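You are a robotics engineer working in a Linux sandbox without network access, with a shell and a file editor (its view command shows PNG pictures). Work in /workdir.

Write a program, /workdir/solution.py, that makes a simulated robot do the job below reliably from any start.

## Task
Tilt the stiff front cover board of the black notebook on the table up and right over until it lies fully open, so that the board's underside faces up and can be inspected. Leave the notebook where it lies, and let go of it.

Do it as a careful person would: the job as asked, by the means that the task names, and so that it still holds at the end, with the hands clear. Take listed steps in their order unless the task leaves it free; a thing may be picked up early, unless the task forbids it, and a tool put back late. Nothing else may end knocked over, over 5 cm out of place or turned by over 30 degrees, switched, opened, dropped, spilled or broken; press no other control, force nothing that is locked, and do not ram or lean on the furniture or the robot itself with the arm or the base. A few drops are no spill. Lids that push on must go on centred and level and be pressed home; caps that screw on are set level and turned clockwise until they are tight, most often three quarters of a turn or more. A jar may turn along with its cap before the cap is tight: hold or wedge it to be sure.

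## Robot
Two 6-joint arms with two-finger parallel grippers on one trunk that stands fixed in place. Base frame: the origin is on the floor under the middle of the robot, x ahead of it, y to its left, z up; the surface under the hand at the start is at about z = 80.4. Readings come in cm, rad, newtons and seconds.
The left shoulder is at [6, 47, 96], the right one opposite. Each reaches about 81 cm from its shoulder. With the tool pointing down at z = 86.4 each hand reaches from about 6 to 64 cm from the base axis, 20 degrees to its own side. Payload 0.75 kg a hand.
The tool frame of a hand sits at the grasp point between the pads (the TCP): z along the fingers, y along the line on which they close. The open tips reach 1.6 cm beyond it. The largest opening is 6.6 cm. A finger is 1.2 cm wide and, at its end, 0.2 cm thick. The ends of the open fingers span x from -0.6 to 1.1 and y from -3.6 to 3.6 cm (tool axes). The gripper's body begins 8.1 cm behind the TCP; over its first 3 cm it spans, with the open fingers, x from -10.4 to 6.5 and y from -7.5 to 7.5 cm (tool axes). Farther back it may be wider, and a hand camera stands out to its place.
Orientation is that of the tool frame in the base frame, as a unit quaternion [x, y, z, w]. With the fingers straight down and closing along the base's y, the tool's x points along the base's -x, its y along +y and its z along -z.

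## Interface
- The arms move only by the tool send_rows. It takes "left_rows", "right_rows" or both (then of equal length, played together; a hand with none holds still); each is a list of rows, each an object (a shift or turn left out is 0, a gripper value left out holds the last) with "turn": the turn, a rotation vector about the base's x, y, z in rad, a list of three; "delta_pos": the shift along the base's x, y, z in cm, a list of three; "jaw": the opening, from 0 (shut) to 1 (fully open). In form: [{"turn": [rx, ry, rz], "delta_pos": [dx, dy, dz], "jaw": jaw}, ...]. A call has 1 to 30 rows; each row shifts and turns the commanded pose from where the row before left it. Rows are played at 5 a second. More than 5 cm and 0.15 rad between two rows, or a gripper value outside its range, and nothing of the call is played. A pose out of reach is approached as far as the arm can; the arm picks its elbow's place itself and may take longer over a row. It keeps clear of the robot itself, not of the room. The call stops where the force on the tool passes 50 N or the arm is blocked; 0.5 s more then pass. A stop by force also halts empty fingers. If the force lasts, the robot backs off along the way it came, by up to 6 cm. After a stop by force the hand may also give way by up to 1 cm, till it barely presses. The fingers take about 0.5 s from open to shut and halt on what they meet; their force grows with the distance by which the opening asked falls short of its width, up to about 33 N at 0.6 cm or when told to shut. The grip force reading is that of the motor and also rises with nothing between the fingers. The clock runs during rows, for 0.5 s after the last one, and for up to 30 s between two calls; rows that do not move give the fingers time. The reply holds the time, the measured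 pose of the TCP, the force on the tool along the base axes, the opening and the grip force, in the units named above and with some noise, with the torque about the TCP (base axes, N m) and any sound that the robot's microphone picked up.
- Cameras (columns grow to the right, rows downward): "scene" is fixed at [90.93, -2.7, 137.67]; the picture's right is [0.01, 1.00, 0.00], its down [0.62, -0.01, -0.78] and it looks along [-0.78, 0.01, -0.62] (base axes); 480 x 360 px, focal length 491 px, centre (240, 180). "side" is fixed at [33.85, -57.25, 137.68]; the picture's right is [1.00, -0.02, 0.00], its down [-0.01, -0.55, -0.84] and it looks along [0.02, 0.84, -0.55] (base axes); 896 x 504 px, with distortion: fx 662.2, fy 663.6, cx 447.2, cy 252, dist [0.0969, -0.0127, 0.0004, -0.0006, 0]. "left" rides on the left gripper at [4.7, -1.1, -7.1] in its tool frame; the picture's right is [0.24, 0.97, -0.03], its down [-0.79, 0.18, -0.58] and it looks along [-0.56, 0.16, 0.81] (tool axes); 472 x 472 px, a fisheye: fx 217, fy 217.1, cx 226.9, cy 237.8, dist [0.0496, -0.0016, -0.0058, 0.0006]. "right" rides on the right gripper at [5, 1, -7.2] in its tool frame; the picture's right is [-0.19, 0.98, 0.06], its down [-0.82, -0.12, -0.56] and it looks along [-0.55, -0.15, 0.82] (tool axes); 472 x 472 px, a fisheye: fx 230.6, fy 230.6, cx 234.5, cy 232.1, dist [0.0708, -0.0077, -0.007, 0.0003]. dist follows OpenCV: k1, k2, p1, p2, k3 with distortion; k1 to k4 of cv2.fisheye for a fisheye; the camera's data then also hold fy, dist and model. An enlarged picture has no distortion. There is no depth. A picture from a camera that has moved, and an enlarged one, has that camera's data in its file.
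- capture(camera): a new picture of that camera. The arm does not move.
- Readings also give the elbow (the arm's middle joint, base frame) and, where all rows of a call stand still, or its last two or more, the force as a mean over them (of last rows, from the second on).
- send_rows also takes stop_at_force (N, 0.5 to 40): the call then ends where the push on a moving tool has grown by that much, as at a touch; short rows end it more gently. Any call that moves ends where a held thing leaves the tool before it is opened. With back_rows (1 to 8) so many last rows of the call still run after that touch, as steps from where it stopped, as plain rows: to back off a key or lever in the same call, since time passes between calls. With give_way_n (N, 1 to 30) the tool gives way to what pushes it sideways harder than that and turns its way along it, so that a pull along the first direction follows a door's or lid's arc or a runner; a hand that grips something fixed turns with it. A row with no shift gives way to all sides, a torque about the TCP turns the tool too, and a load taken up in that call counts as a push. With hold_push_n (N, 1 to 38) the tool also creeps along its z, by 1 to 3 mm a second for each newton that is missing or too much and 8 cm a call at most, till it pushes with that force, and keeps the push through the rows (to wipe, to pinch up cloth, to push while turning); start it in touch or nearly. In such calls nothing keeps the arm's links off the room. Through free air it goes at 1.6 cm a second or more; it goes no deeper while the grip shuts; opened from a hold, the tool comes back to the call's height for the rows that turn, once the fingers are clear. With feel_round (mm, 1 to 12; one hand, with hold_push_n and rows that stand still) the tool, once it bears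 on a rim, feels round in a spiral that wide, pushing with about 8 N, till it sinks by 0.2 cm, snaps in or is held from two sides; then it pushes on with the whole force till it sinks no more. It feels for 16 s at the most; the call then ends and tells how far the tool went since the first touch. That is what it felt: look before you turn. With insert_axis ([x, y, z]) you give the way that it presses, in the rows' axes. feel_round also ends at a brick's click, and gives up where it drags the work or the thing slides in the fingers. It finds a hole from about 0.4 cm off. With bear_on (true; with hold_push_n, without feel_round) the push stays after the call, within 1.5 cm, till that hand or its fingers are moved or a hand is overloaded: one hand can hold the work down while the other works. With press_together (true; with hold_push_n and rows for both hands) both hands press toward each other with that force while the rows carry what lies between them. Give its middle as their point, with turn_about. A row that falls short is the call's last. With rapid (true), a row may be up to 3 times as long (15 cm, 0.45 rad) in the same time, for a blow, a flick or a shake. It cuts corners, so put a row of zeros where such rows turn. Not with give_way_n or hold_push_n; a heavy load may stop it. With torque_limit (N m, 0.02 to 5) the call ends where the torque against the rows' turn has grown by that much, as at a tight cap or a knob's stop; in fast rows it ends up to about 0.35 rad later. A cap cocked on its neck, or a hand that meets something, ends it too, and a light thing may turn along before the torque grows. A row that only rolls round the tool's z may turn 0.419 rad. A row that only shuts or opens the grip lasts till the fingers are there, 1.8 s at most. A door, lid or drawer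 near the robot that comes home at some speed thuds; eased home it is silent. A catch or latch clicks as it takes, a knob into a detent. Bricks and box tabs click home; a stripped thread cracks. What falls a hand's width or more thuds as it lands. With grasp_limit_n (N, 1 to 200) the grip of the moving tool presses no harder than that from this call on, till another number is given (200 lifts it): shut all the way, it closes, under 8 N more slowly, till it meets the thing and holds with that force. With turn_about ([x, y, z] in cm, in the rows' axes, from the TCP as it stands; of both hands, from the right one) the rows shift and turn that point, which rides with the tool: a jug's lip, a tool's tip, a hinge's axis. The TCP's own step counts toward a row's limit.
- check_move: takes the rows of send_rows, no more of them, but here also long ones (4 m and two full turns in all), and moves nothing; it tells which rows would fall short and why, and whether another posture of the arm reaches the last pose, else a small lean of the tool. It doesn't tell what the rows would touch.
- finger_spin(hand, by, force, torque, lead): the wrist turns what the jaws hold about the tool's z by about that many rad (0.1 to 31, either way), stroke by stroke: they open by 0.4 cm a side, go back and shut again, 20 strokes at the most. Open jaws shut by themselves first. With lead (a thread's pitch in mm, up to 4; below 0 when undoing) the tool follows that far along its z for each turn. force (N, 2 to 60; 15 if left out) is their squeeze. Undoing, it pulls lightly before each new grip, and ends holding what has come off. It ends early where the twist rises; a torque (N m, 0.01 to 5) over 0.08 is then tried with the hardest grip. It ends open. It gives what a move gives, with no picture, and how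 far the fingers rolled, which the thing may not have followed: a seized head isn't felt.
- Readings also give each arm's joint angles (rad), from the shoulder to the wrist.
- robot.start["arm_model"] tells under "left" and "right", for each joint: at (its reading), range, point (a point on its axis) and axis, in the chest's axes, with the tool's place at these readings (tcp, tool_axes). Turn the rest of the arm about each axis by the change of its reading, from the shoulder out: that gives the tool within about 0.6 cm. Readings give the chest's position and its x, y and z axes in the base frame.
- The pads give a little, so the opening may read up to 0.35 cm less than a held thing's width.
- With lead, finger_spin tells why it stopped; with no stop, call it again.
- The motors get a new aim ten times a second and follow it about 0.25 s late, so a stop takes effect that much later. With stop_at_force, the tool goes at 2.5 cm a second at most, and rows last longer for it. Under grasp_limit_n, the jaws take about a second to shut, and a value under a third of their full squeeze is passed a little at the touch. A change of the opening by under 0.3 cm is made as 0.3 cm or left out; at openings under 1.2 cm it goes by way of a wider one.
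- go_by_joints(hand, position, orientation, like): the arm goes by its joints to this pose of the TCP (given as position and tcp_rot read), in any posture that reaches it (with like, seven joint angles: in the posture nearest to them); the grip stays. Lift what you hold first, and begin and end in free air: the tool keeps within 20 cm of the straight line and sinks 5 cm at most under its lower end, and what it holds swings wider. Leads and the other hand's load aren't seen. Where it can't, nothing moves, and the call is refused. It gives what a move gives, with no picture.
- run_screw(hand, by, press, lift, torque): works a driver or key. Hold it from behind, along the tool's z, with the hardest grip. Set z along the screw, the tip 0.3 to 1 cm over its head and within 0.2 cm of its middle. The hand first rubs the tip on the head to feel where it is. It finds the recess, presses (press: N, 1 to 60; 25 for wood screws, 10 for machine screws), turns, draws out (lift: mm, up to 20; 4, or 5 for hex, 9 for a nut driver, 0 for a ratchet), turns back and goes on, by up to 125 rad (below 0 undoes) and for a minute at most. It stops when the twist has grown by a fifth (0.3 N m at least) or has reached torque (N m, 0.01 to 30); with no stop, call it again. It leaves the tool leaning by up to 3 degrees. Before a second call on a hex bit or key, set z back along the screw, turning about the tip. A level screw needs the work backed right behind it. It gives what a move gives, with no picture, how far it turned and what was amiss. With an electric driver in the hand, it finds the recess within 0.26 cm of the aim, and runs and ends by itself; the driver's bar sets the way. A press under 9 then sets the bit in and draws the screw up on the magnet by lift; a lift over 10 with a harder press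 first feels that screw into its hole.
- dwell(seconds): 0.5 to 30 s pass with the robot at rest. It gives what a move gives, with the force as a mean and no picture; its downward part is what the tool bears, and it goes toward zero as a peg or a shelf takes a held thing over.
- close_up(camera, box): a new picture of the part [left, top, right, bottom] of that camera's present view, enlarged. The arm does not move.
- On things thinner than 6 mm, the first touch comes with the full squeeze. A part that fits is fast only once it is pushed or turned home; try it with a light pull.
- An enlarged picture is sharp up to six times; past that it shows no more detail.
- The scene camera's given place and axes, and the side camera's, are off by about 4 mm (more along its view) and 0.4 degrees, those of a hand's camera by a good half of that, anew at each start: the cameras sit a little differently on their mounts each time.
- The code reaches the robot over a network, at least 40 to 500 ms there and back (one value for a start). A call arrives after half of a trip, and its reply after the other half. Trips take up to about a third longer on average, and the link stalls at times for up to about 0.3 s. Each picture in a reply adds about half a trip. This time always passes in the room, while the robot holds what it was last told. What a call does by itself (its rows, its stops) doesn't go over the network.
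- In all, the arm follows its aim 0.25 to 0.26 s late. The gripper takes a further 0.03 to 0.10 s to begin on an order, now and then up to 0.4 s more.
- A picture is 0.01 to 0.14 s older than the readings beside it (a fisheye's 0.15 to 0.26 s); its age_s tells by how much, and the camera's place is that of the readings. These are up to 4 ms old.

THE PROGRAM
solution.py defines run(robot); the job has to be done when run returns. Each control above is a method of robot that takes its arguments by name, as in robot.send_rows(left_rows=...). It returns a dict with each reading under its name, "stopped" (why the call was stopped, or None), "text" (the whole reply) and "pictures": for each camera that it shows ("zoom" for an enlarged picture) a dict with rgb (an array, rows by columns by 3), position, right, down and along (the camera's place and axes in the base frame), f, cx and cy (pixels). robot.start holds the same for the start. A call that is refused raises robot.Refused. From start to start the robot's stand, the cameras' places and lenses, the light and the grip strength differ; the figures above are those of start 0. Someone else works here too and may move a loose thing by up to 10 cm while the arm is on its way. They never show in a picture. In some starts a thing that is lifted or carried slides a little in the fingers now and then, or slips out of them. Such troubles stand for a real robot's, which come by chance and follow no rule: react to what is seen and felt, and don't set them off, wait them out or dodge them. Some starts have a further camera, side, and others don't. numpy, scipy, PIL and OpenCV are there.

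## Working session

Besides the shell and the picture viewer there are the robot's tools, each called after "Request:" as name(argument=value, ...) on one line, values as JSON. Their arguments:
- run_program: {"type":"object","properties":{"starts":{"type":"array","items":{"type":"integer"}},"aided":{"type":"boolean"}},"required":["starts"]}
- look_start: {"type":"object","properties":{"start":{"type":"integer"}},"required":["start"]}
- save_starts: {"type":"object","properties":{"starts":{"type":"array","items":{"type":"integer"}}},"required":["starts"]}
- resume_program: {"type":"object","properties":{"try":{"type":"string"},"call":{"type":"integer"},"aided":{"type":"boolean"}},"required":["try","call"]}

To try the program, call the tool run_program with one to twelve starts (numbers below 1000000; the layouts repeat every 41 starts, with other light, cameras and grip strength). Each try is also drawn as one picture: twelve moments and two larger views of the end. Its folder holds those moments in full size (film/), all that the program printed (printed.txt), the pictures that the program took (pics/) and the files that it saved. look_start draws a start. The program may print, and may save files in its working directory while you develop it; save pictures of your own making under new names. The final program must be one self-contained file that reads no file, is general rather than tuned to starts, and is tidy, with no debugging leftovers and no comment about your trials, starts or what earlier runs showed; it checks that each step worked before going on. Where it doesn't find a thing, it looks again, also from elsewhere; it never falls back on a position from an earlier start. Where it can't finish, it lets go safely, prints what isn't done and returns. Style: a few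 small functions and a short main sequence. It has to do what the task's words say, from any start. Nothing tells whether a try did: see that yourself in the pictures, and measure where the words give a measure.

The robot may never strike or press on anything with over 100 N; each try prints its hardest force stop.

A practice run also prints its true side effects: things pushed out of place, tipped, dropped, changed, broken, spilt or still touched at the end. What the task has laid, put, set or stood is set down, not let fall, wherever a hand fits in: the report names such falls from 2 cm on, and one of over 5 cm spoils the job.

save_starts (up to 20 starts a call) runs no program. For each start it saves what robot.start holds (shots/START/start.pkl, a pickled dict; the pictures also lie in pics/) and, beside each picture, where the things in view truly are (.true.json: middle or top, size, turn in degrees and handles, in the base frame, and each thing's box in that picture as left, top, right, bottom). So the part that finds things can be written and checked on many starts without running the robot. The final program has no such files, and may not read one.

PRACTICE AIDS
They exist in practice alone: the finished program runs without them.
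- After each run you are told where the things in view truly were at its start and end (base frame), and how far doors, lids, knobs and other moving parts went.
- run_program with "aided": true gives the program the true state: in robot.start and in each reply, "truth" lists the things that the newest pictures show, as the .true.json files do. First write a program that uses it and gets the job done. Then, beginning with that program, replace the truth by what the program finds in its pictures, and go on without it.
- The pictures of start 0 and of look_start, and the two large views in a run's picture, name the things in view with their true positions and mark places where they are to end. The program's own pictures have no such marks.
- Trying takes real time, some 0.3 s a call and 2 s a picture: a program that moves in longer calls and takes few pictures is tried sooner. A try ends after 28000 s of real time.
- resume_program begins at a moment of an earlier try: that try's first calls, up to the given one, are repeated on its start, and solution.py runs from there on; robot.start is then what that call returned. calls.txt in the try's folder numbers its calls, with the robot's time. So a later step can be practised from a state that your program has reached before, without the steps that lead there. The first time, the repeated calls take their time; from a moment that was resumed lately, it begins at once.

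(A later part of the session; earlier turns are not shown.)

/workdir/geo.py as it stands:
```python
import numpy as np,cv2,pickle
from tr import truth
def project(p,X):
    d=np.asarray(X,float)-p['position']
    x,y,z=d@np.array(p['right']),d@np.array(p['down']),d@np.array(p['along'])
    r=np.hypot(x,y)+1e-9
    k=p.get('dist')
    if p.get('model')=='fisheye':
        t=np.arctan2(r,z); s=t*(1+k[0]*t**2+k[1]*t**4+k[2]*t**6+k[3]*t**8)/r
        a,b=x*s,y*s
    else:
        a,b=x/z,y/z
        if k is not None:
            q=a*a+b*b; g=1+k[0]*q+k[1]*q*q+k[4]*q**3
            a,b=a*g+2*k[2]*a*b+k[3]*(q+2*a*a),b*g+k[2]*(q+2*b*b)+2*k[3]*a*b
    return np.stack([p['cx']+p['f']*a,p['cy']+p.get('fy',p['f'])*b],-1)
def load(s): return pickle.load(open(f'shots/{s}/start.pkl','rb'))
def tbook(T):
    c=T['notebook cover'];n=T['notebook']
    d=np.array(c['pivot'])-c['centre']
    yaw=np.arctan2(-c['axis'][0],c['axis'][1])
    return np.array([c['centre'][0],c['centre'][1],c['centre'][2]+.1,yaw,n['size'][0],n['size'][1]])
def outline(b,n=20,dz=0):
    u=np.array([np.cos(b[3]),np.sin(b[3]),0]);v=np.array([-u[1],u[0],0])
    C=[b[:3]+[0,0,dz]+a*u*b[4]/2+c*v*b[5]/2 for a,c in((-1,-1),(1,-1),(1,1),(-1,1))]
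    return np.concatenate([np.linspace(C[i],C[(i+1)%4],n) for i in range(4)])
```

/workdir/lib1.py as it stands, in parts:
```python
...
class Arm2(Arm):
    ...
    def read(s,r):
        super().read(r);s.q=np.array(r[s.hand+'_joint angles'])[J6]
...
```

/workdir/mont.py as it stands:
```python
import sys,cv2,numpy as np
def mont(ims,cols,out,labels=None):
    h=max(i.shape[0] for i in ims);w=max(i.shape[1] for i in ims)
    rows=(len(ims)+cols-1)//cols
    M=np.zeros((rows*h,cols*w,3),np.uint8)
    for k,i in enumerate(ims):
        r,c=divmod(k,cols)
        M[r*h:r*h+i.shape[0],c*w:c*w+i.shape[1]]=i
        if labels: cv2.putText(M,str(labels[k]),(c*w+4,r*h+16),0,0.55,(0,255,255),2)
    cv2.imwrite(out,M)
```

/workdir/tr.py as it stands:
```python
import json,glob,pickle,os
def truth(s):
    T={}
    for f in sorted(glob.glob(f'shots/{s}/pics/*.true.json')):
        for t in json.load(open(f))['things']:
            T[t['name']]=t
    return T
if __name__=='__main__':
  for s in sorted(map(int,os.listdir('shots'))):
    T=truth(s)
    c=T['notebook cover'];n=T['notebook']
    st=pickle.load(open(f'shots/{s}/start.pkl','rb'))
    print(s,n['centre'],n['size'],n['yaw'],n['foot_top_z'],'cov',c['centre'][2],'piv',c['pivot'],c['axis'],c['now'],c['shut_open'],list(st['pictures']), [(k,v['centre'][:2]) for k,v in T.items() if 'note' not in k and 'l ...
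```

```bash
cd /workdir; grep -A6 '^hover' runs/007_start7/printed.txt | cut -c1-900;grep -A2 '^hover' runs/007_start0/printed.txt | cut -c1-900; cat >> geo.py <<'E'
def rays(p,uv):
    uv=np.asarray(uv,float).reshape(-1,2)
    a=(uv[:,0]-p['cx'])/p['f'];b=(uv[:,1]-p['cy'])/p.get('fy',p['f']);k=p.get('dist')
    if p.get('model')=='fisheye':
        r=np.hypot(a,b)+1e-9;T=np.linspace(0,1.7,400)
        t=np.interp(r,T*(1+k[0]*T**2+k[1]*T**4+k[2]*T**6+k[3]*T**8),T)
        d=np.c_[a/r*np.sin(t),b/r*np.sin(t),np.cos(t)]
    else:
        if k is not None:
            ab=cv2.undistortPoints(np.c_[a,b][:,None],np.eye(3),np.array(k))[:,0];a,b=ab.T
        d=np.c_[a,b,np.ones(len(a))];d/=np.linalg.norm(d,axis=1)[:,None]
    return d@np.array([p['right'],p['down'],p['along']])
E
python3 -c "
from geo import *
from mont import mont
from scipy.spatial.transform import Rotation as Rot
st=load(0);P=st['pictures']
def tri(uv1,uv2):
    a=rays(P['scene'],uv1)[0][[0,2]];b=rays(P['side'],uv2)[0][[0,2]]
    t=np.linalg.solve(np.c_[a,-b],(P['side']['position']-P['scene']['position'])[[0,2]]);return P['scene']['position'][[0,2]]+a*t[0]
print(tri([240,163],[268,503]),tri([240,163],[351,157]),tri([240,189],[283,503]))
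ims=[]
for s in [0,1,7,13]:
  st=load(s)
  for h in ('left','right'):
    p=st['pictures'][h];R=Rot.from_quat(st[h+'_tcp_rot']).as_matrix();t=np.array(st[h+'_position'])
    print(s,h,((p['position']-t)@R).round(2))
    im=np.uint8(255*(p['rgb'][:,:,::-1]/255.)**.5);im=cv2.resize(im,None,fx=2,fy=2,interpolation=cv2.INTER_CUBIC)
    for sy in(-1,1):
        for X in ([.6,3.3,1.6],[-.6,3.3,1.6],[.6,3.5,1.6],[0,3.3,0]):
            q=project(p,R@(np.array(X)*[1,sy,1])+t)*2
            cv2.circle(im,tuple(np.int32(q)),2,(0,0,255),-1)
    ims.append(im[280:])
mont(ims[:4],2,'my/h.png')
"
```

```text
hover 4.6 cmd [24.82 14.85 90.04] err [0.17 0.11 0.79] [-0.1 -0.9  0.3] F [ 1.7 -1.1  7.3] w 6.6 None | -0.0 [38.6, 3.1, 75.4] -174.0 []
left hand would fall short: row 5, 6, 7, 8, 9, 10, 11, 12, 13, 14, 15, 16, 17, 18, 19, 20, 21 (row 5: the arm would meet the robot's body; short by 1.2 cm and 0.0 rad; no clear posture reaches the last pose from here)
low want [   1  336    7  273  194 -382] mv [   5  314   21  284  192 -379] lag [ -4  25 -14  -9   5  -5] tip err [-0.11  0.11  0.55] 
low want [ -4  25 -14  -9   5  -5] mv [-2 28 -5 -5  7 -8] lag [ -7  23 -22 -18   4   0] tip err [-0.29  0.18 -0.2 ] 
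low want [-4 -2 -8 -9 -1  5] mv [-2  2 -9  0 -1  0] lag [-10  -4 -23 -27   0   5] tip err [-0.02  0.04 -0.15] 
low2 want [ 27  93 -40  56  35 -55] mv [ 28  94 -40  70  35 -54] lag [ -3  19 -22 -21   3  -1] tip err [ 0.17  0.01 -0.08] 
low2 want [  0  -4   1 -12  -1   0] mv [  2   2   0 -18   1  -4] lag [ -4  -8 -12 -20  -3   2] tip err [-0.13 -0.02 -0.09] 
hover 4.3 cmd [34.98 12.9  96.14] err [-0.02  0.03  0.8 ] [-0.1 -0.8  0.4] F [ 1.2 -2.9  5.6] w 6.61 None | -0.0 [47.7, 0.2, 81.5] -177.0 []
left hand would fall short: row 16, 17, 18, 19, 20, 21 (row 16: the arm would meet the robot's body; short by 1.1 cm and 0.0 rad; no clear posture reaches the last pose from here)
low want [  -3  201   53  225    7 -332] mv [  -5  184   61  237    5 -335] lag [  2  18  -9 -13   2   3] tip err [0.11 0.08 0.59] 
[18.03591961 83.44120169] [18.33115088 83.66083595] [17.69078805 76.90764926]
0 left [ 4.77 -1.17 -7.15]
0 right [ 5.03  0.91 -7.27]
1 left [ 5.52 -1.26 -6.97]
1 right [ 4.88  1.54 -7.07]
7 left [ 4.71 -1.7  -6.93]
7 right [ 4.81  1.27 -6.94]
13 left [ 5.11 -1.91 -7.05]
13 right [ 5.05  0.84 -7.03]
```

View /workdir/my/h.png

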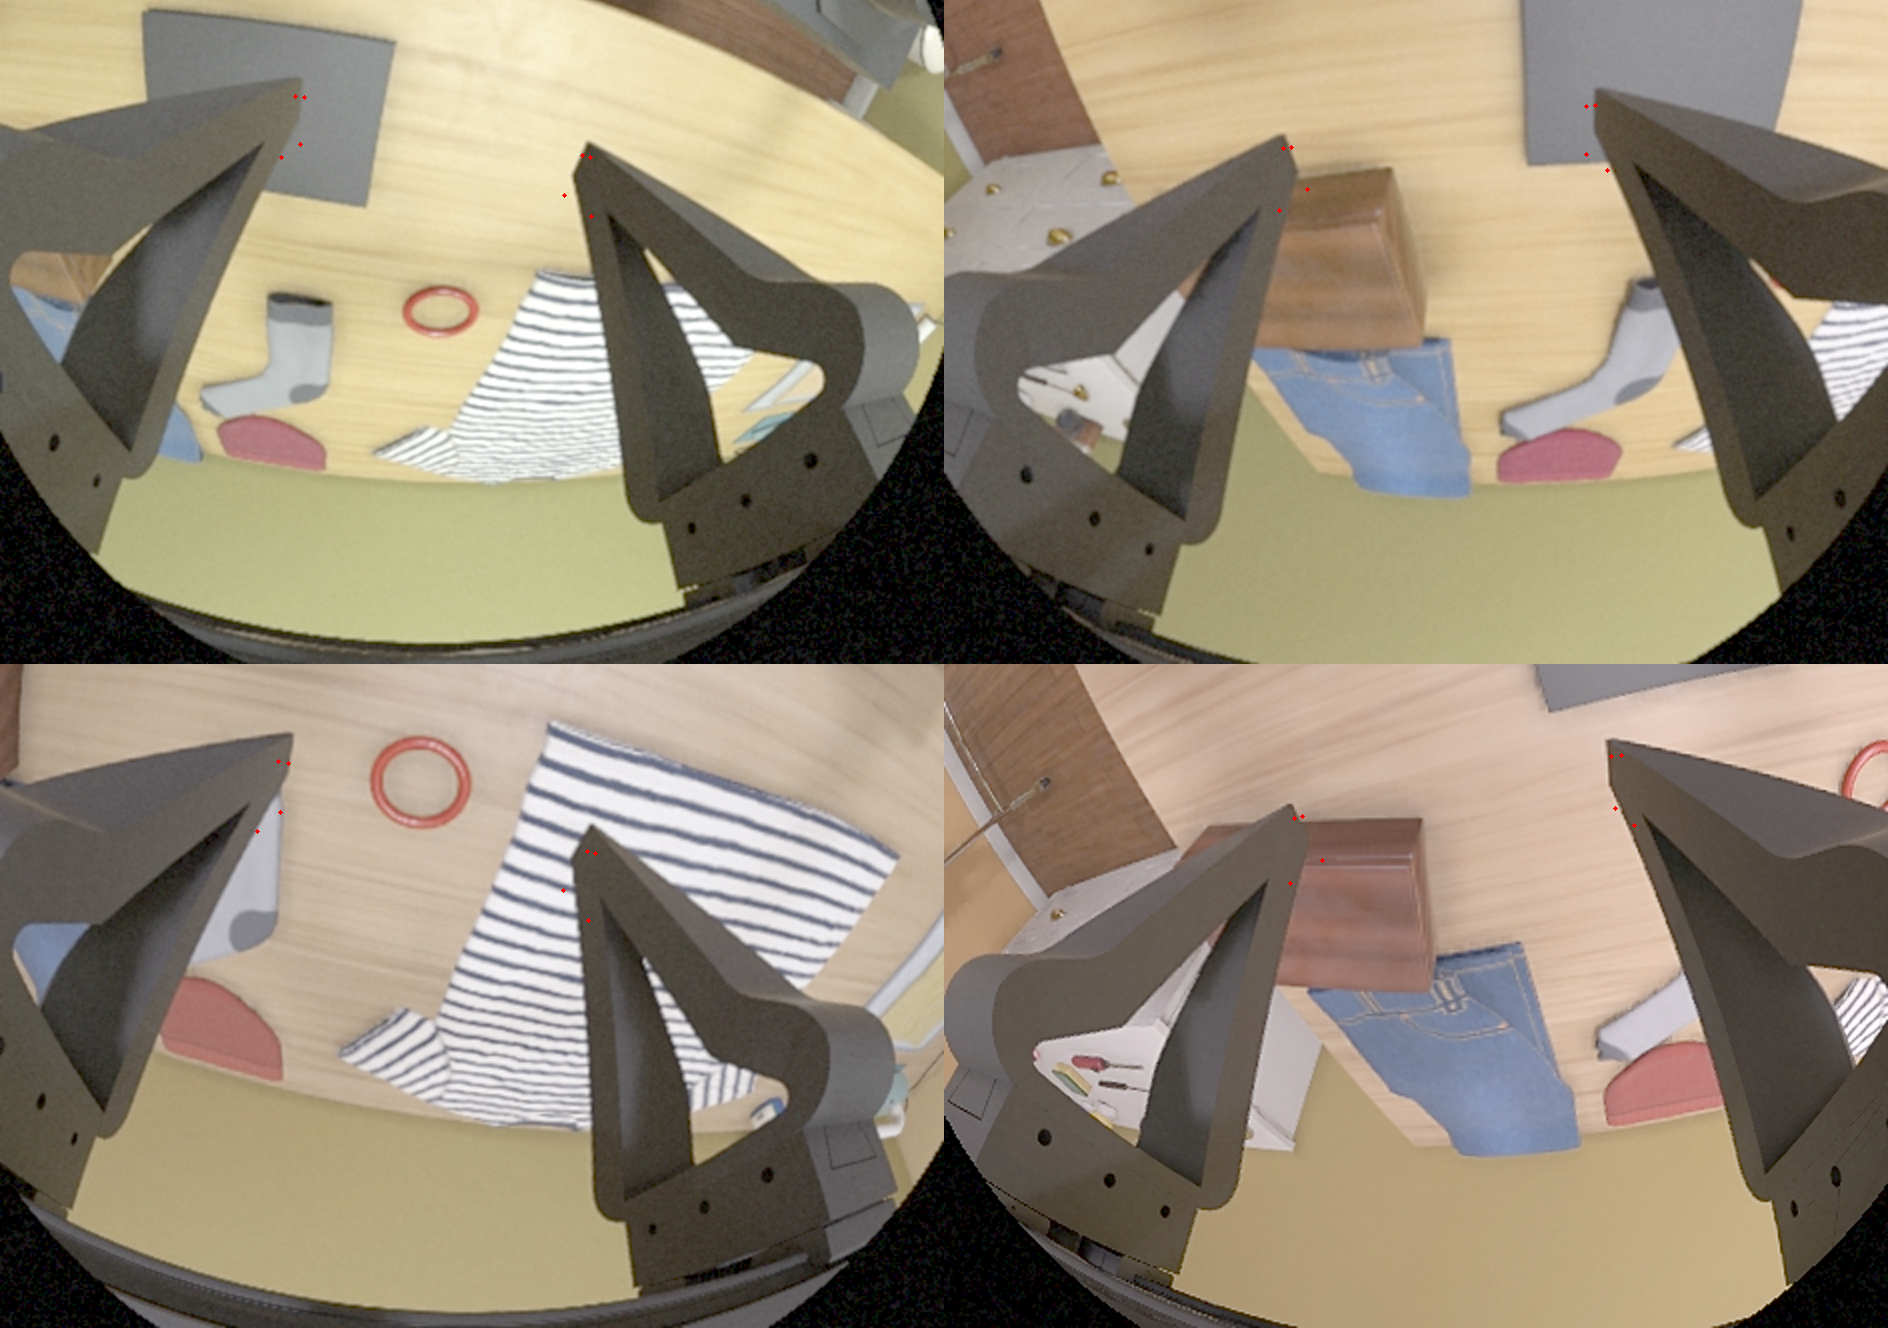

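```bash
cd /workdir; python3 -c "
from geo import *
from mont import mont
import os
from scipy.spatial.transform import Rotation as Rot
S=sorted(map(int,os.listdir('shots')))
X,Z=np.meshgrid(np.arange(-4,6,.02),np.arange(3,-9,-.02))
ims=[]
for h,sy in(('left',1),('right',-1),('left',-1),('right',1)):
    acc=0;C=[];A=[]
    for s in S:
        st=load(s);p=st['pictures'][h];R=Rot.from_quat(st[h+'_tcp_rot']).as_matrix();t=np.array(st[h+'_position'])
        q=project(p,np.stack([X,X*0+3.3*sy,Z],-1)@R.T+t).astype(np.float32)
        acc=acc+np.log(3.+cv2.remap(p['rgb'][:,:,::-1].astype(np.float32),q[...,0],q[...,1],1))
        C.append((p['position']-t)@R);A.append(p['along']@R)
    print(h,np.mean(C,0),np.std(C,0),np.mean(A,0),np.std(A,0))
    im=np.uint8(np.clip((acc/len(S)-2.5)*85,0,255)).copy()
    for k in range(0,600,50): im[k]=(255,0,0) if k!=150 else (0,0,255)
    for k in range(0,500,50): im[:,k]=(255,0,0) if k!=200 else (0,0,255)
    ims.append(im)
mont(ims,4,'my/h.png')
"
```

```text
left [ 5.1194678  -1.2957886  -7.28049822] [0.36760593 0.3671566  0.19787762] [-0.57542163  0.15140251  0.80132908] [0.03833564 0.03930121 0.02889415]
right [ 4.96587519  1.17796244 -7.23537278] [0.30208144 0.33730612 0.18096986] [-0.57081906 -0.1524372   0.80415431] [0.04182662 0.03930573 0.03112999]
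left [ 5.1194678  -1.2957886  -7.28049822] [0.36760593 0.3671566  0.19787762] [-0.57542163  0.15140251  0.80132908] [0.03833564 0.03930121 0.02889415]
right [ 4.96587519  1.17796244 -7.23537278] [0.30208144 0.33730612 0.18096986] [-0.57081906 -0.1524372   0.80415431] [0.04182662 0.03930573 0.03112999]
```

View /workdir/my/h.png

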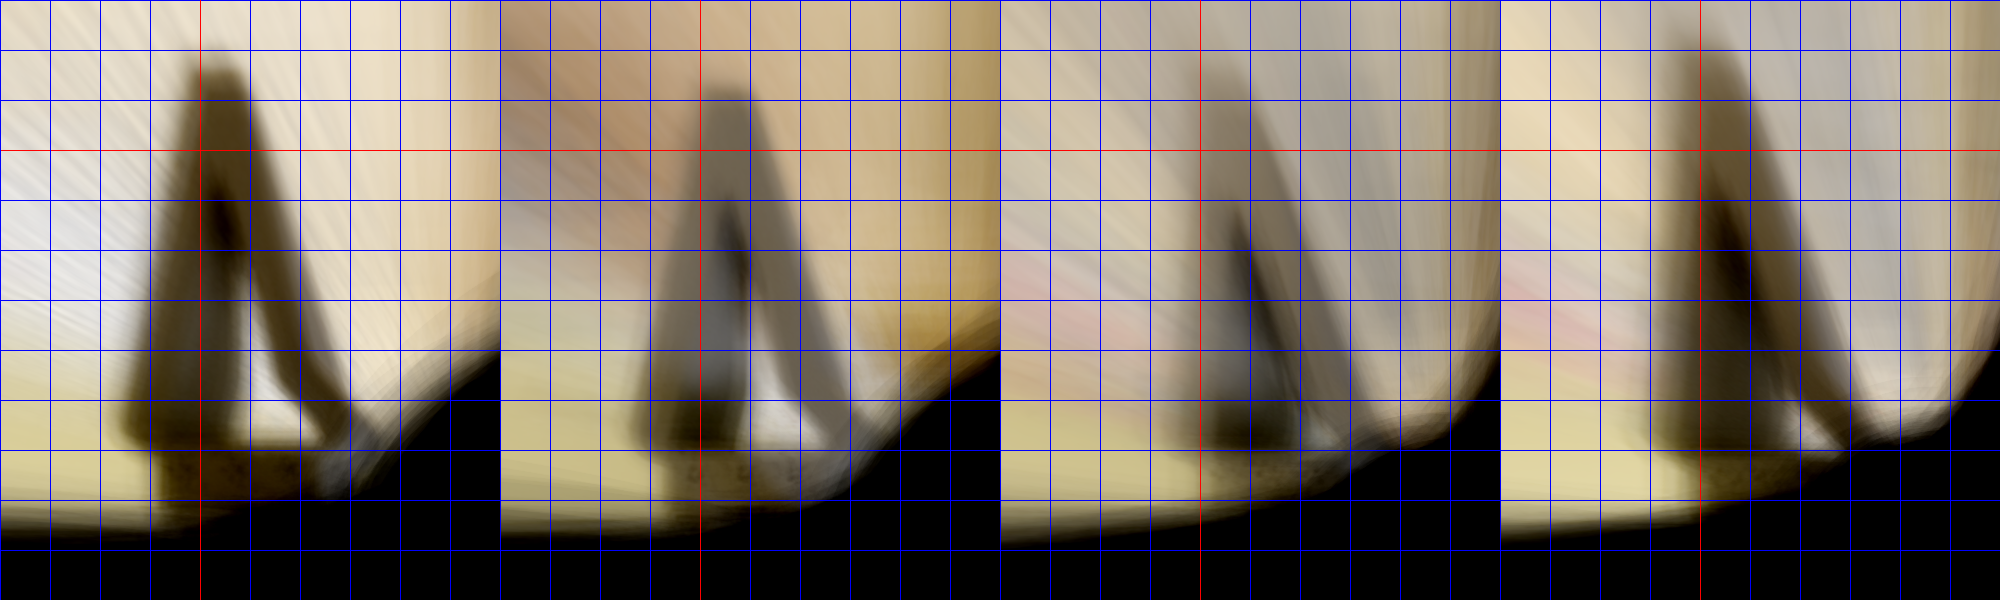

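```bash
cd /workdir; cat > vis.py <<'E'
import cv2
import numpy as np
from scipy.optimize import least_squares
from scipy.spatial.transform import Rotation

UP = np.array([0.0, 0.0, 1.0])
HANDS = ("left", "right")
A5_BOARD = np.array([15.3, 21.0])
THICKNESS = 0.085

def turn(v): return Rotation.from_rotvec(v).as_matrix()
def rotvec(R): return Rotation.from_matrix(R).as_rotvec()
def unit(v): return v / np.linalg.norm(v, axis=-1, keepdims=True)

class Book:
    def __init__(self, x, y, z, yaw, width, length):
        self.values = np.array([x, y, z, yaw, width, length])
        self.foot, self.width, self.length = np.array([x, y, z]), width, length
        self.across = np.array([np.cos(yaw), np.sin(yaw), 0.0])
        self.along = np.cross(UP, self.across)
        self.height = THICKNESS * width
    def at(self, a, b, h=0.0):
        return self.foot + np.multiply.outer(a, self.across) * self.width / 2 + np.multiply.outer(b, self.along) * self.length / 2 + h * UP
    def corners(self, h=0.0):
        return self.at([-1, 1, 1, -1], [-1, -1, 1, 1], h)

class View:
    def __init__(self, name, reply, pose=None):
        pic = reply["pictures"][name]
        self.name, self.rgb = name, pic["rgb"].astype(np.float32)
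        self.eye = np.array(pic["position"], float)
        self.axes = np.array([pic["right"], pic["down"], pic["along"]], float)
        self.centre = np.array([pic["cx"], pic["cy"]]) - 0.5
        self.focal = np.array([pic["f"], pic.get("fy", pic["f"])])
        k = pic.get("dist", np.zeros(5))
        if pic.get("model") == "fisheye":
            t = self.angles = np.linspace(0, 1.6, 800)
            self.radii = t * (1 + k[0] * t**2 + k[1] * t**4 + k[2] * t**6 + k[3] * t**8)
        else:
            self.angles = np.linspace(0, 0.9, 800)
            t = np.tan(self.angles)
            self.radii = np.maximum.accumulate(t * (1 + k[0] * t**2 + k[1] * t**4 + k[4] * t**6))
        self.pivot = self.eye
        self.hidden = np.zeros(self.rgb.shape[:2], np.uint8)
        if pose is not None:
            p, R, g = pose
            self.pivot = p
            for s in (-1, 1):
                tip = np.array([[x, s * (g / 2 + y), 2.0] for x in (-0.5, 1.4) for y in (-0.3, 0.5)])
                root = np.array([[x, s * (g / 2 + y), -6.0] for x in (-2.3, 3.8) for y in (-0.3, 3.0)])
                pts = self.project(np.linspace(tip, root, 8).reshape(-1, 3) @ R.T + p)
                cv2.fillConvexPoly(self.hidden, cv2.convexHull(np.int32(pts)), 1)
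    def project(self, points):
        d = (points - self.eye) @ self.axes.T
        off = np.linalg.norm(d[..., :2], axis=-1, keepdims=True) + 1e-9
        return self.centre + self.focal * d[..., :2] / off * np.interp(np.arctan2(off, d[..., 2:]), self.angles, self.radii)
    def rays(self, pixels):
        d = (pixels - self.centre) / self.focal
        off = np.linalg.norm(d, axis=-1, keepdims=True) + 1e-9
        angle = np.interp(off, self.radii, self.angles)
        return np.concatenate([d / off * np.sin(angle), np.cos(angle)], -1) @ self.axes

def sample(image, pixels):
    p = np.float32(pixels).reshape(-1, 1, 2)
    out = cv2.remap(image, p[..., 0], p[..., 1], cv2.INTER_LINEAR)
    return out.reshape(np.shape(pixels)[:-1] + image.shape[2:])

def outlines(view):
    """Rays to the borders between dark, colourless patches and the wooden top."""
    rgb = cv2.GaussianBlur(view.rgb, (0, 0), 0.8)
    red, warmth = rgb[..., 0].copy(), rgb[..., 0] - rgb[..., 2]
    warm = warmth > 0.15 * red + 8
    if warm.mean() < 0.02: return
    wood = np.median(rgb[warm & (red >= np.percentile(red[warm], 60))], axis=0)
    dark = (warmth < 0.4 * (wood[0] - wood[2])) & (red < 0.75 * wood[0]) & (view.hidden == 0)
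    dark = cv2.morphologyEx(np.uint8(dark), cv2.MORPH_CLOSE, np.ones((5, 5), np.uint8))
    dark = cv2.morphologyEx(dark, cv2.MORPH_OPEN, np.ones((3, 3), np.uint8))
    count, labels, stats, _ = cv2.connectedComponentsWithStats(dark, connectivity=4)
    for i in range(1, count):
        if not 0.004 < stats[i, 4] / dark.size < 0.25: continue
        colour = np.median(rgb[labels == i], axis=0)
        if np.ptp(colour) > 0.3 * colour.max() + 8: continue
        border = max(cv2.findContours(np.uint8(labels == i), cv2.RETR_EXTERNAL, cv2.CHAIN_APPROX_NONE)[0], key=len)[:, 0].astype(float)
        out = unit(np.roll(border, -4, 0) - np.roll(border, 4, 0) + 1e-6)[:, ::-1] * [-1, 1]
        steps = np.arange(-4, 4.01, 0.25)
        profile = sample(red, border[:, None] + steps[:, None] * out[:, None])
        slope = profile[:, 4:] - profile[:, :-4]
        edge = border + steps[2:-2][slope.argmax(1), None] * out
        good = (profile[:, -1] > 0.45 * wood[0]) & (slope.max(1) > 0.05 * wood[0]) & (sample(view.hidden, edge + 2 * out) == 0)
        if good.sum() > 80:
            yield edge[good]

def misfit(book, eye, rays):
    """Angle by which each ray passes outside each of the four sides of the book."""
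    faces = [book.corners(h) - eye for h in (0.0, book.height)]
    return np.minimum(*[rays @ unit(np.cross(c, np.roll(c, -1, 0))).T for c in faces])

def fit(sightings, guess, size=A5_BOARD, slack=0.1):
    def parts(x):
        book = Book(*x[:6])
        for (view, rays), e in zip(sightings, x[6:].reshape(-1, 6)):
            shift, tilt = (0.5, 0.05) if view.name in HANDS else (0.4, 0.007)
            R = turn(tilt * e[3:])
            yield misfit(book, view.pivot + shift * e[:3] + R @ (view.eye - view.pivot), rays @ R.T) * view.focal[0]
    def residuals(x, soft):
        edges = np.concatenate([m.max(1) for m in parts(x)])
        grown = np.log(np.abs(x[4:6]) / size)
        return np.r_[0.5 * np.sign(edges) * soft * np.sqrt(np.log1p((edges / soft) ** 2)), x[6:], grown.mean() / slack, 3 * (grown[0] - grown[1]) / slack]
    x = np.r_[guess.values, np.zeros(6 * len(sightings))]
    for soft in (8.0, 1.0):
        x = least_squares(residuals, x, args=(soft,), max_nfev=25, x_scale='jac').x
    return Book(*x[:6]), x[6:].reshape(-1, 6), list(parts(x))

def sight(view, dbg=False):
    best = None
    for edge in outlines(view):
        rays = view.rays(edge[np.linspace(0, len(edge) - 1, 160).astype(int)])
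        if rays[:, 2].max() > -0.08: continue
        centre, size, angle = cv2.minAreaRect(np.float32(rays[:, :2] / -rays[:, 2:]))
        if not 0.5 < min(size) / max(size) < 0.98: continue
        yaw = np.radians((angle + (90 if size[0] > size[1] else 0) + 90) % 180 - 90)
        drop = A5_BOARD.sum() / sum(size)
        book, e, (m,) = fit([(view, rays)], Book(*(view.eye + drop * np.r_[centre, -1]), yaw, *A5_BOARD))
        on = np.abs(m.max(1)) < 1.5
        px = view.project(book.corners())
        seen = np.bincount(m.argmax(1)[on], minlength=4) * len(edge) / len(rays) / np.abs(px - np.roll(px, -1, 0)).max(1)
        if dbg: print('  ', view.name, book.values.round(2), on.mean(), seen.round(2), e.round(1))
        if on.mean() > 0.7 and seen.min() > 0.2 and seen.mean() > 0.55 and 0.62 < book.width / book.length < 0.85 and np.abs(e).max() < 4:
            score = on.mean() * seen.mean()
            if best is None or score > best[0]: best = score, book, rays
    return best
E
cat > t1.py <<'E'
from vis import *
from geo import load,tbook,truth
from mont import mont
import os,time,sys
np.set_printoptions(precision=2,suppress=True,linewidth=170)
ims=[];L=[]
for s in sorted(map(int,os.listdir('shots'))):
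    st=load(s);T=truth(s);b=tbook(T);b[2]=T['notebook']['foot_top_z'][0];S=[];t0=time.time();G=[]
    for c in st['pictures']:
        v=View(c,st,(np.array(st[c+'_position']),Rotation.from_quat(st[c+'_tcp_rot']).as_matrix(),6.6) if c in HANDS else None)
        r=sight(v)
        if r: S.append((v,r[2]));G.append(r[1])
        else:
            im=np.uint8(v.rgb[:,:,::-1]).copy();im[v.hidden>0,0]=120
            for e in outlines(v):
                for q in e: cv2.circle(im,tuple(np.int32(q+.5)),0,(0,0,255))
            ims.append(cv2.resize(im,None,fx=320/im.shape[1],fy=320/im.shape[1],interpolation=cv2.INTER_AREA));L.append(f'{s} {c}')
    if S:
        bk,e,m=fit(S,G[0]);print(s,[v.name for v,_ in S],(bk.values-b)*[1,1,1,57.3,1,1],[(e[i]*[.5,.5,.5,2.87,2.87,2.87]).round(1).tolist() for i,(v,_) in enumerate(S) if v.name=='left'],round(time.time()-t0,1))
    else: print(s,'NONE')
print(len(ims))
mont(ims[:30],6,'my/h.png',L)
E
python3 t1.py
```

```text
Traceback (most recent call last):
  File "/workdir/t1.py", line 11, in <module>
    r=sight(v)
  File "/workdir/vis.py", line 116, in sight
    for edge in outlines(view):
                ~~~~~~~~^^^^^^
  File "/workdir/vis.py", line 86, in outlines
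    profile = sample(red, border[:, None] + steps[:, None] * out[:, None])
  File "/workdir/vis.py", line 65, in sample
    out = cv2.remap(image, p[..., 0], p[..., 1], cv2.INTER_LINEAR)
cv2.error: OpenCV(4.12.0) /io/opencv/modules/imgproc/src/imgwarp.cpp:1713: error: (-215:Assertion failed) dst.cols < SHRT_MAX && dst.rows < SHRT_MAX && src.cols < SHRT_MAX && src.rows < SHRT_MAX in function 'remap'
```

View /workdir/my/h.png

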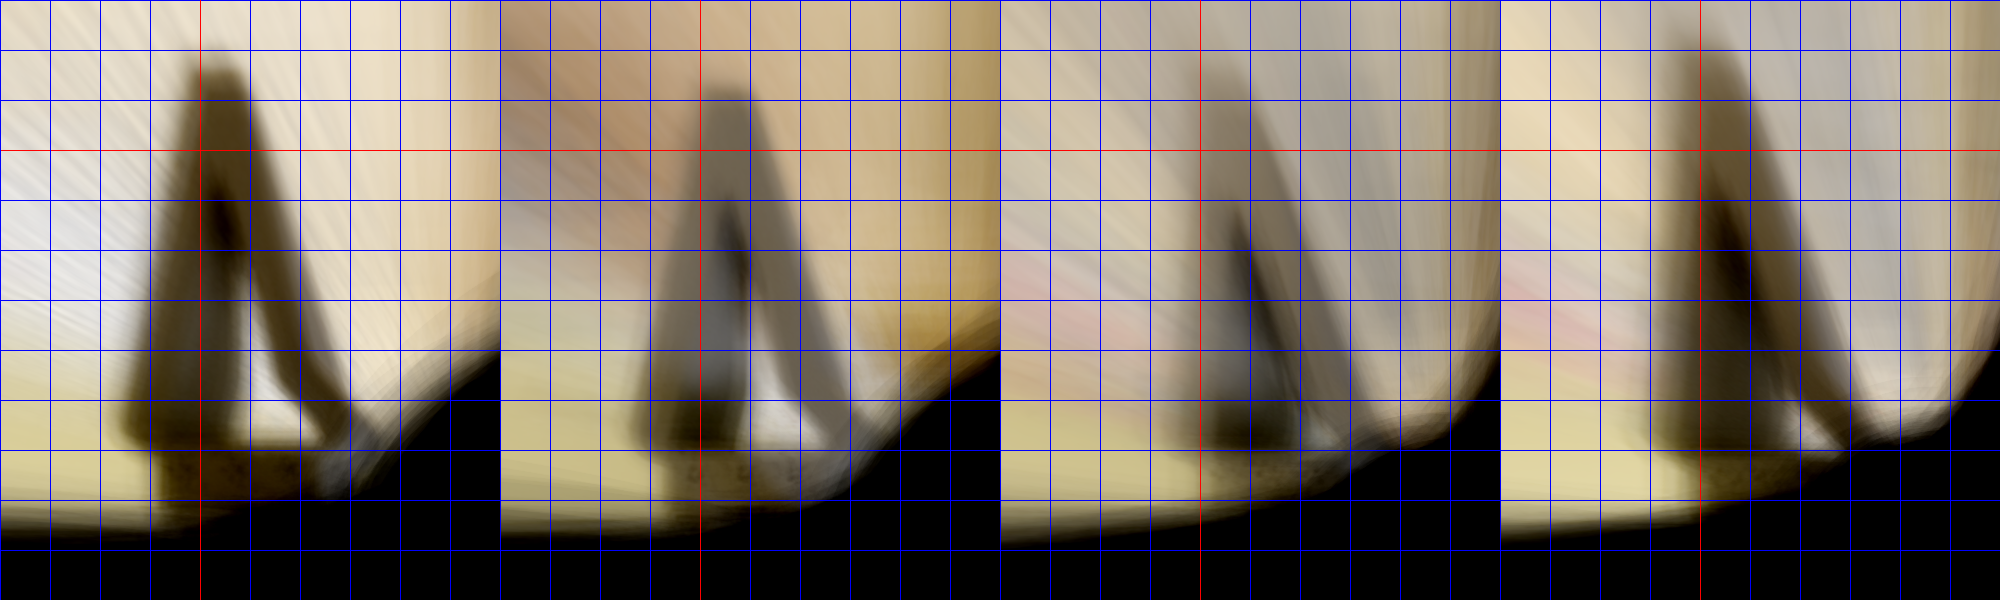

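```bash
cd /workdir; python3 - <<'E'
s=open('vis.py').read()
a=s.index('def sample');b=s.index('def outlines')
s=s[:a]+'''def sample(image, pixels):
    return map_coordinates(image, [pixels[..., 1], pixels[..., 0]], order=1)

'''+s[b:]
s=s.replace('from scipy.optimize','from scipy.ndimage import map_coordinates\nfrom scipy.optimize')
open('vis.py','w').write(s)
import cv2,numpy as np
from vis import *
m=np.zeros((50,50),np.uint8);m[10:40,10:40]=1
border=cv2.findContours(m, cv2.RETR_EXTERNAL, cv2.CHAIN_APPROX_NONE)[0][0][:,0].astype(float)
out = unit(np.roll(border, -4, 0) - np.roll(border, 4, 0) + 1e-6)[:, ::-1] * [-1, 1]
print(border[15],out[15])
print(misfit(Book(0,0,0,0,15,21),np.array([0,0,30.]),np.array([[0,0,-1.]])))
E
export OMP_NUM_THREADS=1; python3 t1.py
```

```text
[10. 25.] [-1.00000000e+00  1.24999984e-07]
[[-0.34331776 -0.25262757 -0.34331776 -0.25262757]]
0 ['scene', 'left'] [-0.44 -0.6  -0.86  0.85  0.08  0.42] [[-0.0, 0.2, 0.1, 0.9, 1.1, 2.9]] 0.3
1 ['scene', 'right', 'side'] [ 15.52  10.48  12.05 -89.3   -0.86  -0.86] [] 0.6
2 ['scene', 'side'] [-0.21 -0.48 -1.14  0.11 -0.04  0.3 ] [] 0.3
3 ['left', 'side'] [ 0.24 -0.1  -0.03  0.17 -0.23 -0.21] [[0.0, -0.1, -0.0, -1.7, 0.3, 2.0]] 0.3
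4 ['scene', 'left', 'side'] [-0.09 -0.33 -0.36  0.1  -0.15 -0.04] [[-0.2, -0.1, 0.1, -2.7, 2.4, -2.1]] 0.6
5 ['scene', 'left', 'side'] [ 0.18 -1.24  0.15 -0.12  0.04  0.24] [[-0.1, -0.1, 0.3, -0.1, -2.1, -3.7]] 0.4
6 ['scene', 'left'] [-0.12 -0.6  -0.08 -0.33 -0.16 -0.07] [[-0.2, 0.1, 0.3, -1.7, 2.2, 2.6]] 0.3
7 ['scene'] [ 0.82 -0.32  0.85 -0.19 -0.35 -0.04] [] 0.3
8 ['scene'] [ 6.63  0.77  6.81  0.59 -1.75 -2.16] [] 0.4
9 ['scene', 'right', 'side'] [ 0.1  -0.61  0.63  0.35 -0.27 -0.33] [] 0.3
10 ['scene', 'right', 'left'] [-0.16 -0.42 -0.22  0.51 -0.05  0.45] [[0.5, -0.1, -0.4, 2.8, -5.6, -0.4]] 0.4
11 ['scene', 'side'] [ 0.1  -0.51  0.57 -0.07 -0.19 -0.02] [] 0.3
12 ['scene', 'right', 'left', 'side'] [-0.24 -0.62 -0.27 -0.15 -0.06  0.18] [[-0.0, 0.1, -0.1, -1.1, 0.9, 1.1]] 0.5
13 ['scene', 'left', 'side'] [-0.6  -0.69 -0.48 -0.13  0.03  0.18] [[0.0, 0.4, -0.1, 3.9, 0.6, -0.3]] 0.5
14 ['scene', 'right', 'left', 'side'] [ 0.03 -0.59  0.15 -0.16 -0.1   0.18] [[0.0, -0.0, 0.1, -2.6, -0.3, -5.0]] 0.6
15 ['scene', 'right', 'left'] [ 0.35 -0.23  0.04 -0.32 -0.26 -0.16] [[-0.1, 0.3, 0.2, -2.4, 2.8, 3.4]] 0.3
16 ['scene', 'side'] [-0.72  0.15 -1.9  -0.38  0.16  0.44] [] 0.4
17 ['scene', 'right', 'side'] [ 0.14 -0.69 -0.04 -0.01 -0.01  0.06] [] 0.5
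18 ['scene', 'right', 'side'] [-0.12 -0.55  0.49 -0.02 -0.18 -0.06] [] 0.4
19 ['scene', 'right', 'left', 'side'] [-0.19 -0.39  0.33 -0.15 -0.26 -0.06] [[-0.1, 0.1, -0.1, -0.4, 2.6, 0.2]] 0.3
20 ['scene', 'side'] [-0.62 -0.89 -0.46 -0.09  0.03  0.22] [] 0.5
21 ['scene', 'left', 'side'] [-0.2  -0.13 -0.8   0.18  0.06  0.39] [[-0.1, -0.2, 0.0, -5.2, 1.5, 3.7]] 0.4
22 ['scene', 'right', 'left', 'side'] [-1.49 -0.13 -2.24 -0.19  0.43  0.74] [[-0.9, -0.3, -0.4, 0.5, 4.9, 3.0]] 0.7
23 ['scene', 'right', 'left', 'side'] [-0.11 -0.26 -0.49 -0.01  0.06  0.51] [[0.0, 0.3, 0.3, -0.4, 3.4, 1.4]] 0.6
24 ['scene', 'left', 'side'] [ 0.36 -0.29 -0.15 -0.   -0.1  -0.02] [[0.1, 0.2, 0.0, -2.2, 2.6, 2.1]] 0.3
25 ['scene', 'right', 'side'] [ 2.91 -2.38  2.87 -0.41 -0.79 -0.75] [] 0.8
26 ['scene', 'side'] [-0.17 -0.24  0.18 -0.32 -0.1   0.11] [] 0.4
27 ['scene', 'left', 'side'] [ 0.28 -0.19 -0.12 -0.16 -0.1  -0.03] [[0.0, -0.5, -0.0, -4.2, -1.0, -1.1]] 0.3
28 ['scene', 'right', 'left', 'side'] [-0.23 -0.41  0.15  0.2  -0.08  0.09] [[0.4, -0.0, -0.2, 0.3, -1.1, -2.1]] 0.5
29 ['scene', 'left'] [ 0.33 -0.14  0.28 -0.08 -0.21 -0.23] [[-0.1, -0.1, 0.1, -2.3, 2.1, 0.6]] 0.2
30 ['scene', 'left', 'side'] [-0.24 -0.47 -0.31 -0.28 -0.01  0.26] [[-0.1, -0.2, -0.1, -2.1, 3.0, -0.9]] 0.4
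31 ['scene', 'left', 'side'] [-0.63 -0.08 -0.95 -0.32 -0.03  0.28] [[-0.1, 0.3, 0.3, 0.1, 1.2, 3.6]] 0.5
32 ['scene', 'left', 'side'] [-0.24 -0.54  0.13  0.09 -0.1   0.16] [[0.0, -0.1, -0.3, 0.5, -0.9, 2.3]] 0.5
33 ['scene', 'left'] [-0.34 -0.37 -0.46  0.34 -0.09  0.02] [[0.2, 0.1, -0.2, 3.8, -0.9, -3.3]] 0.5
34 ['scene', 'side'] [ 0.18 -0.64  0.14  0.1  -0.19  0.23] [] 0.3
35 ['scene', 'right', 'side'] [-0.27 -0.23  0.3   0.09 -0.03  0.13] [] 0.4
36 ['scene', 'right', 'left', 'side'] [-0.01 -0.55 -0.09  0.17 -0.08  0.15] [[0.0, -0.2, -0.1, -3.3, 1.4, -0.6]] 0.4
37 ['right', 'side'] [ 0.27 -0.73 -0.14  0.04 -0.01  0.33] [] 0.5
38 ['scene', 'right', 'left', 'side'] [-0.01 -0.26  0.04 -0.25 -0.26 -0.03] [[0.2, 0.0, -0.1, -0.8, 0.3, 3.4]] 0.6
39 ['scene', 'side'] [ 0.26 -0.78 -0.29 -0.06 -0.11  0.13] [] 0.4
40 ['scene', 'left', 'side'] [ 0.27 -0.59 -0.33 -0.37 -0.03  0.15] [[0.2, 0.3, -0.0, -1.0, 1.6, 4.1]] 0.4
41 ['scene', 'right', 'side'] [-0.15 -0.25  0.21  0.01 -0.18  0.09] [] 0.3
42 ['scene', 'right', 'side'] [ 11.93   8.3    7.19  13.66  -9.38 -12.53] [] 0.7
43 ['scene', 'side'] [-0.2  -0.4   0.59  0.1  -0.19  0.05] [] 0.4
48 ['side'] [ 0.03  0.1  -0.02 -0.24 -0.23 -0.2 ] [] 0.2
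54 ['left', 'side'] [ 0.12 -0.56 -0.39  0.01  0.02  0.12] [[0.2, 0.3, -0.1, 3.1, -0.1, -0.2]] 0.2
73 ['scene', 'right', 'left', 'side'] [ 5.3   0.35 -5.02 -0.63  1.32  1.62] [[1.0, 0.2, -0.5, 3.8, -7.0, 2.6]] 0.7
84 ['scene', 'left', 'side'] [ 0.08 -0.61 -0.12  0.   -0.11  0.03] [[0.0, 0.0, -0.2, 2.4, -0.9, -2.6]] 0.4
125 ['scene', 'left', 'side'] [-0.58  0.02  0.31  0.15 -0.07  0.03] [[0.2, 0.4, -0.2, 2.6, -1.3, -2.3]] 0.4
166 ['side'] [ 0.42 -2.89  2.37  0.43 -0.6  -0.6 ] [] 0.3
1000 ['scene', 'left', 'side'] [-0.3   0.1  -0.01 -0.22 -0.13 -0.15] [[-0.1, -0.2, -0.1, -2.4, 0.0, 0.8]] 0.4
1001 ['scene', 'left', 'side'] [ 0.16  0.09  0.02 -0.   -0.09 -0.11] [[-0.1, -0.3, 0.2, -3.9, 1.0, 3.1]] 0.4
1002 ['scene', 'left', 'side'] [-0.07  0.2   0.21 -0.03 -0.16 -0.13] [[0.2, 0.1, -0.3, 4.0, -3.1, -5.4]] 0.4
1003 ['scene', 'left', 'side'] [ 0.1  -0.09 -0.01 -0.16 -0.21  0.01] [[-0.1, 0.5, -0.1, 0.2, 2.4, 0.2]] 0.3
1004 ['scene', 'side'] [-0.62 -0.72 -0.36 -0.21  0.    0.22] [] 0.4
1005 ['scene', 'right', 'left', 'side'] [-0.22 -0.14 -0.44 -0.14 -0.04  0.31] [[-0.1, -0.2, -0.2, -5.2, -0.0, 4.0]] 0.4
1006 ['scene', 'left', 'side'] [-0.46 -0.31 -0.23 -0.49 -0.06  0.18] [[-0.2, 0.0, 0.1, -2.2, 2.7, 2.2]] 0.3
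1007 ['scene', 'side'] [-0.41  0.23 -1.81  0.26  0.06  0.34] [] 0.4
1008 ['scene', 'left', 'side'] [-0.04 -0.23 -0.4  -0.11 -0.08  0.02] [[-0.1, 0.2, 0.1, -1.0, 3.3, 1.3]] 0.4
1009 ['scene', 'right'] [-0.44 -0.65 -0.03  0.17  0.03  0.2 ] [] 0.4
76
```

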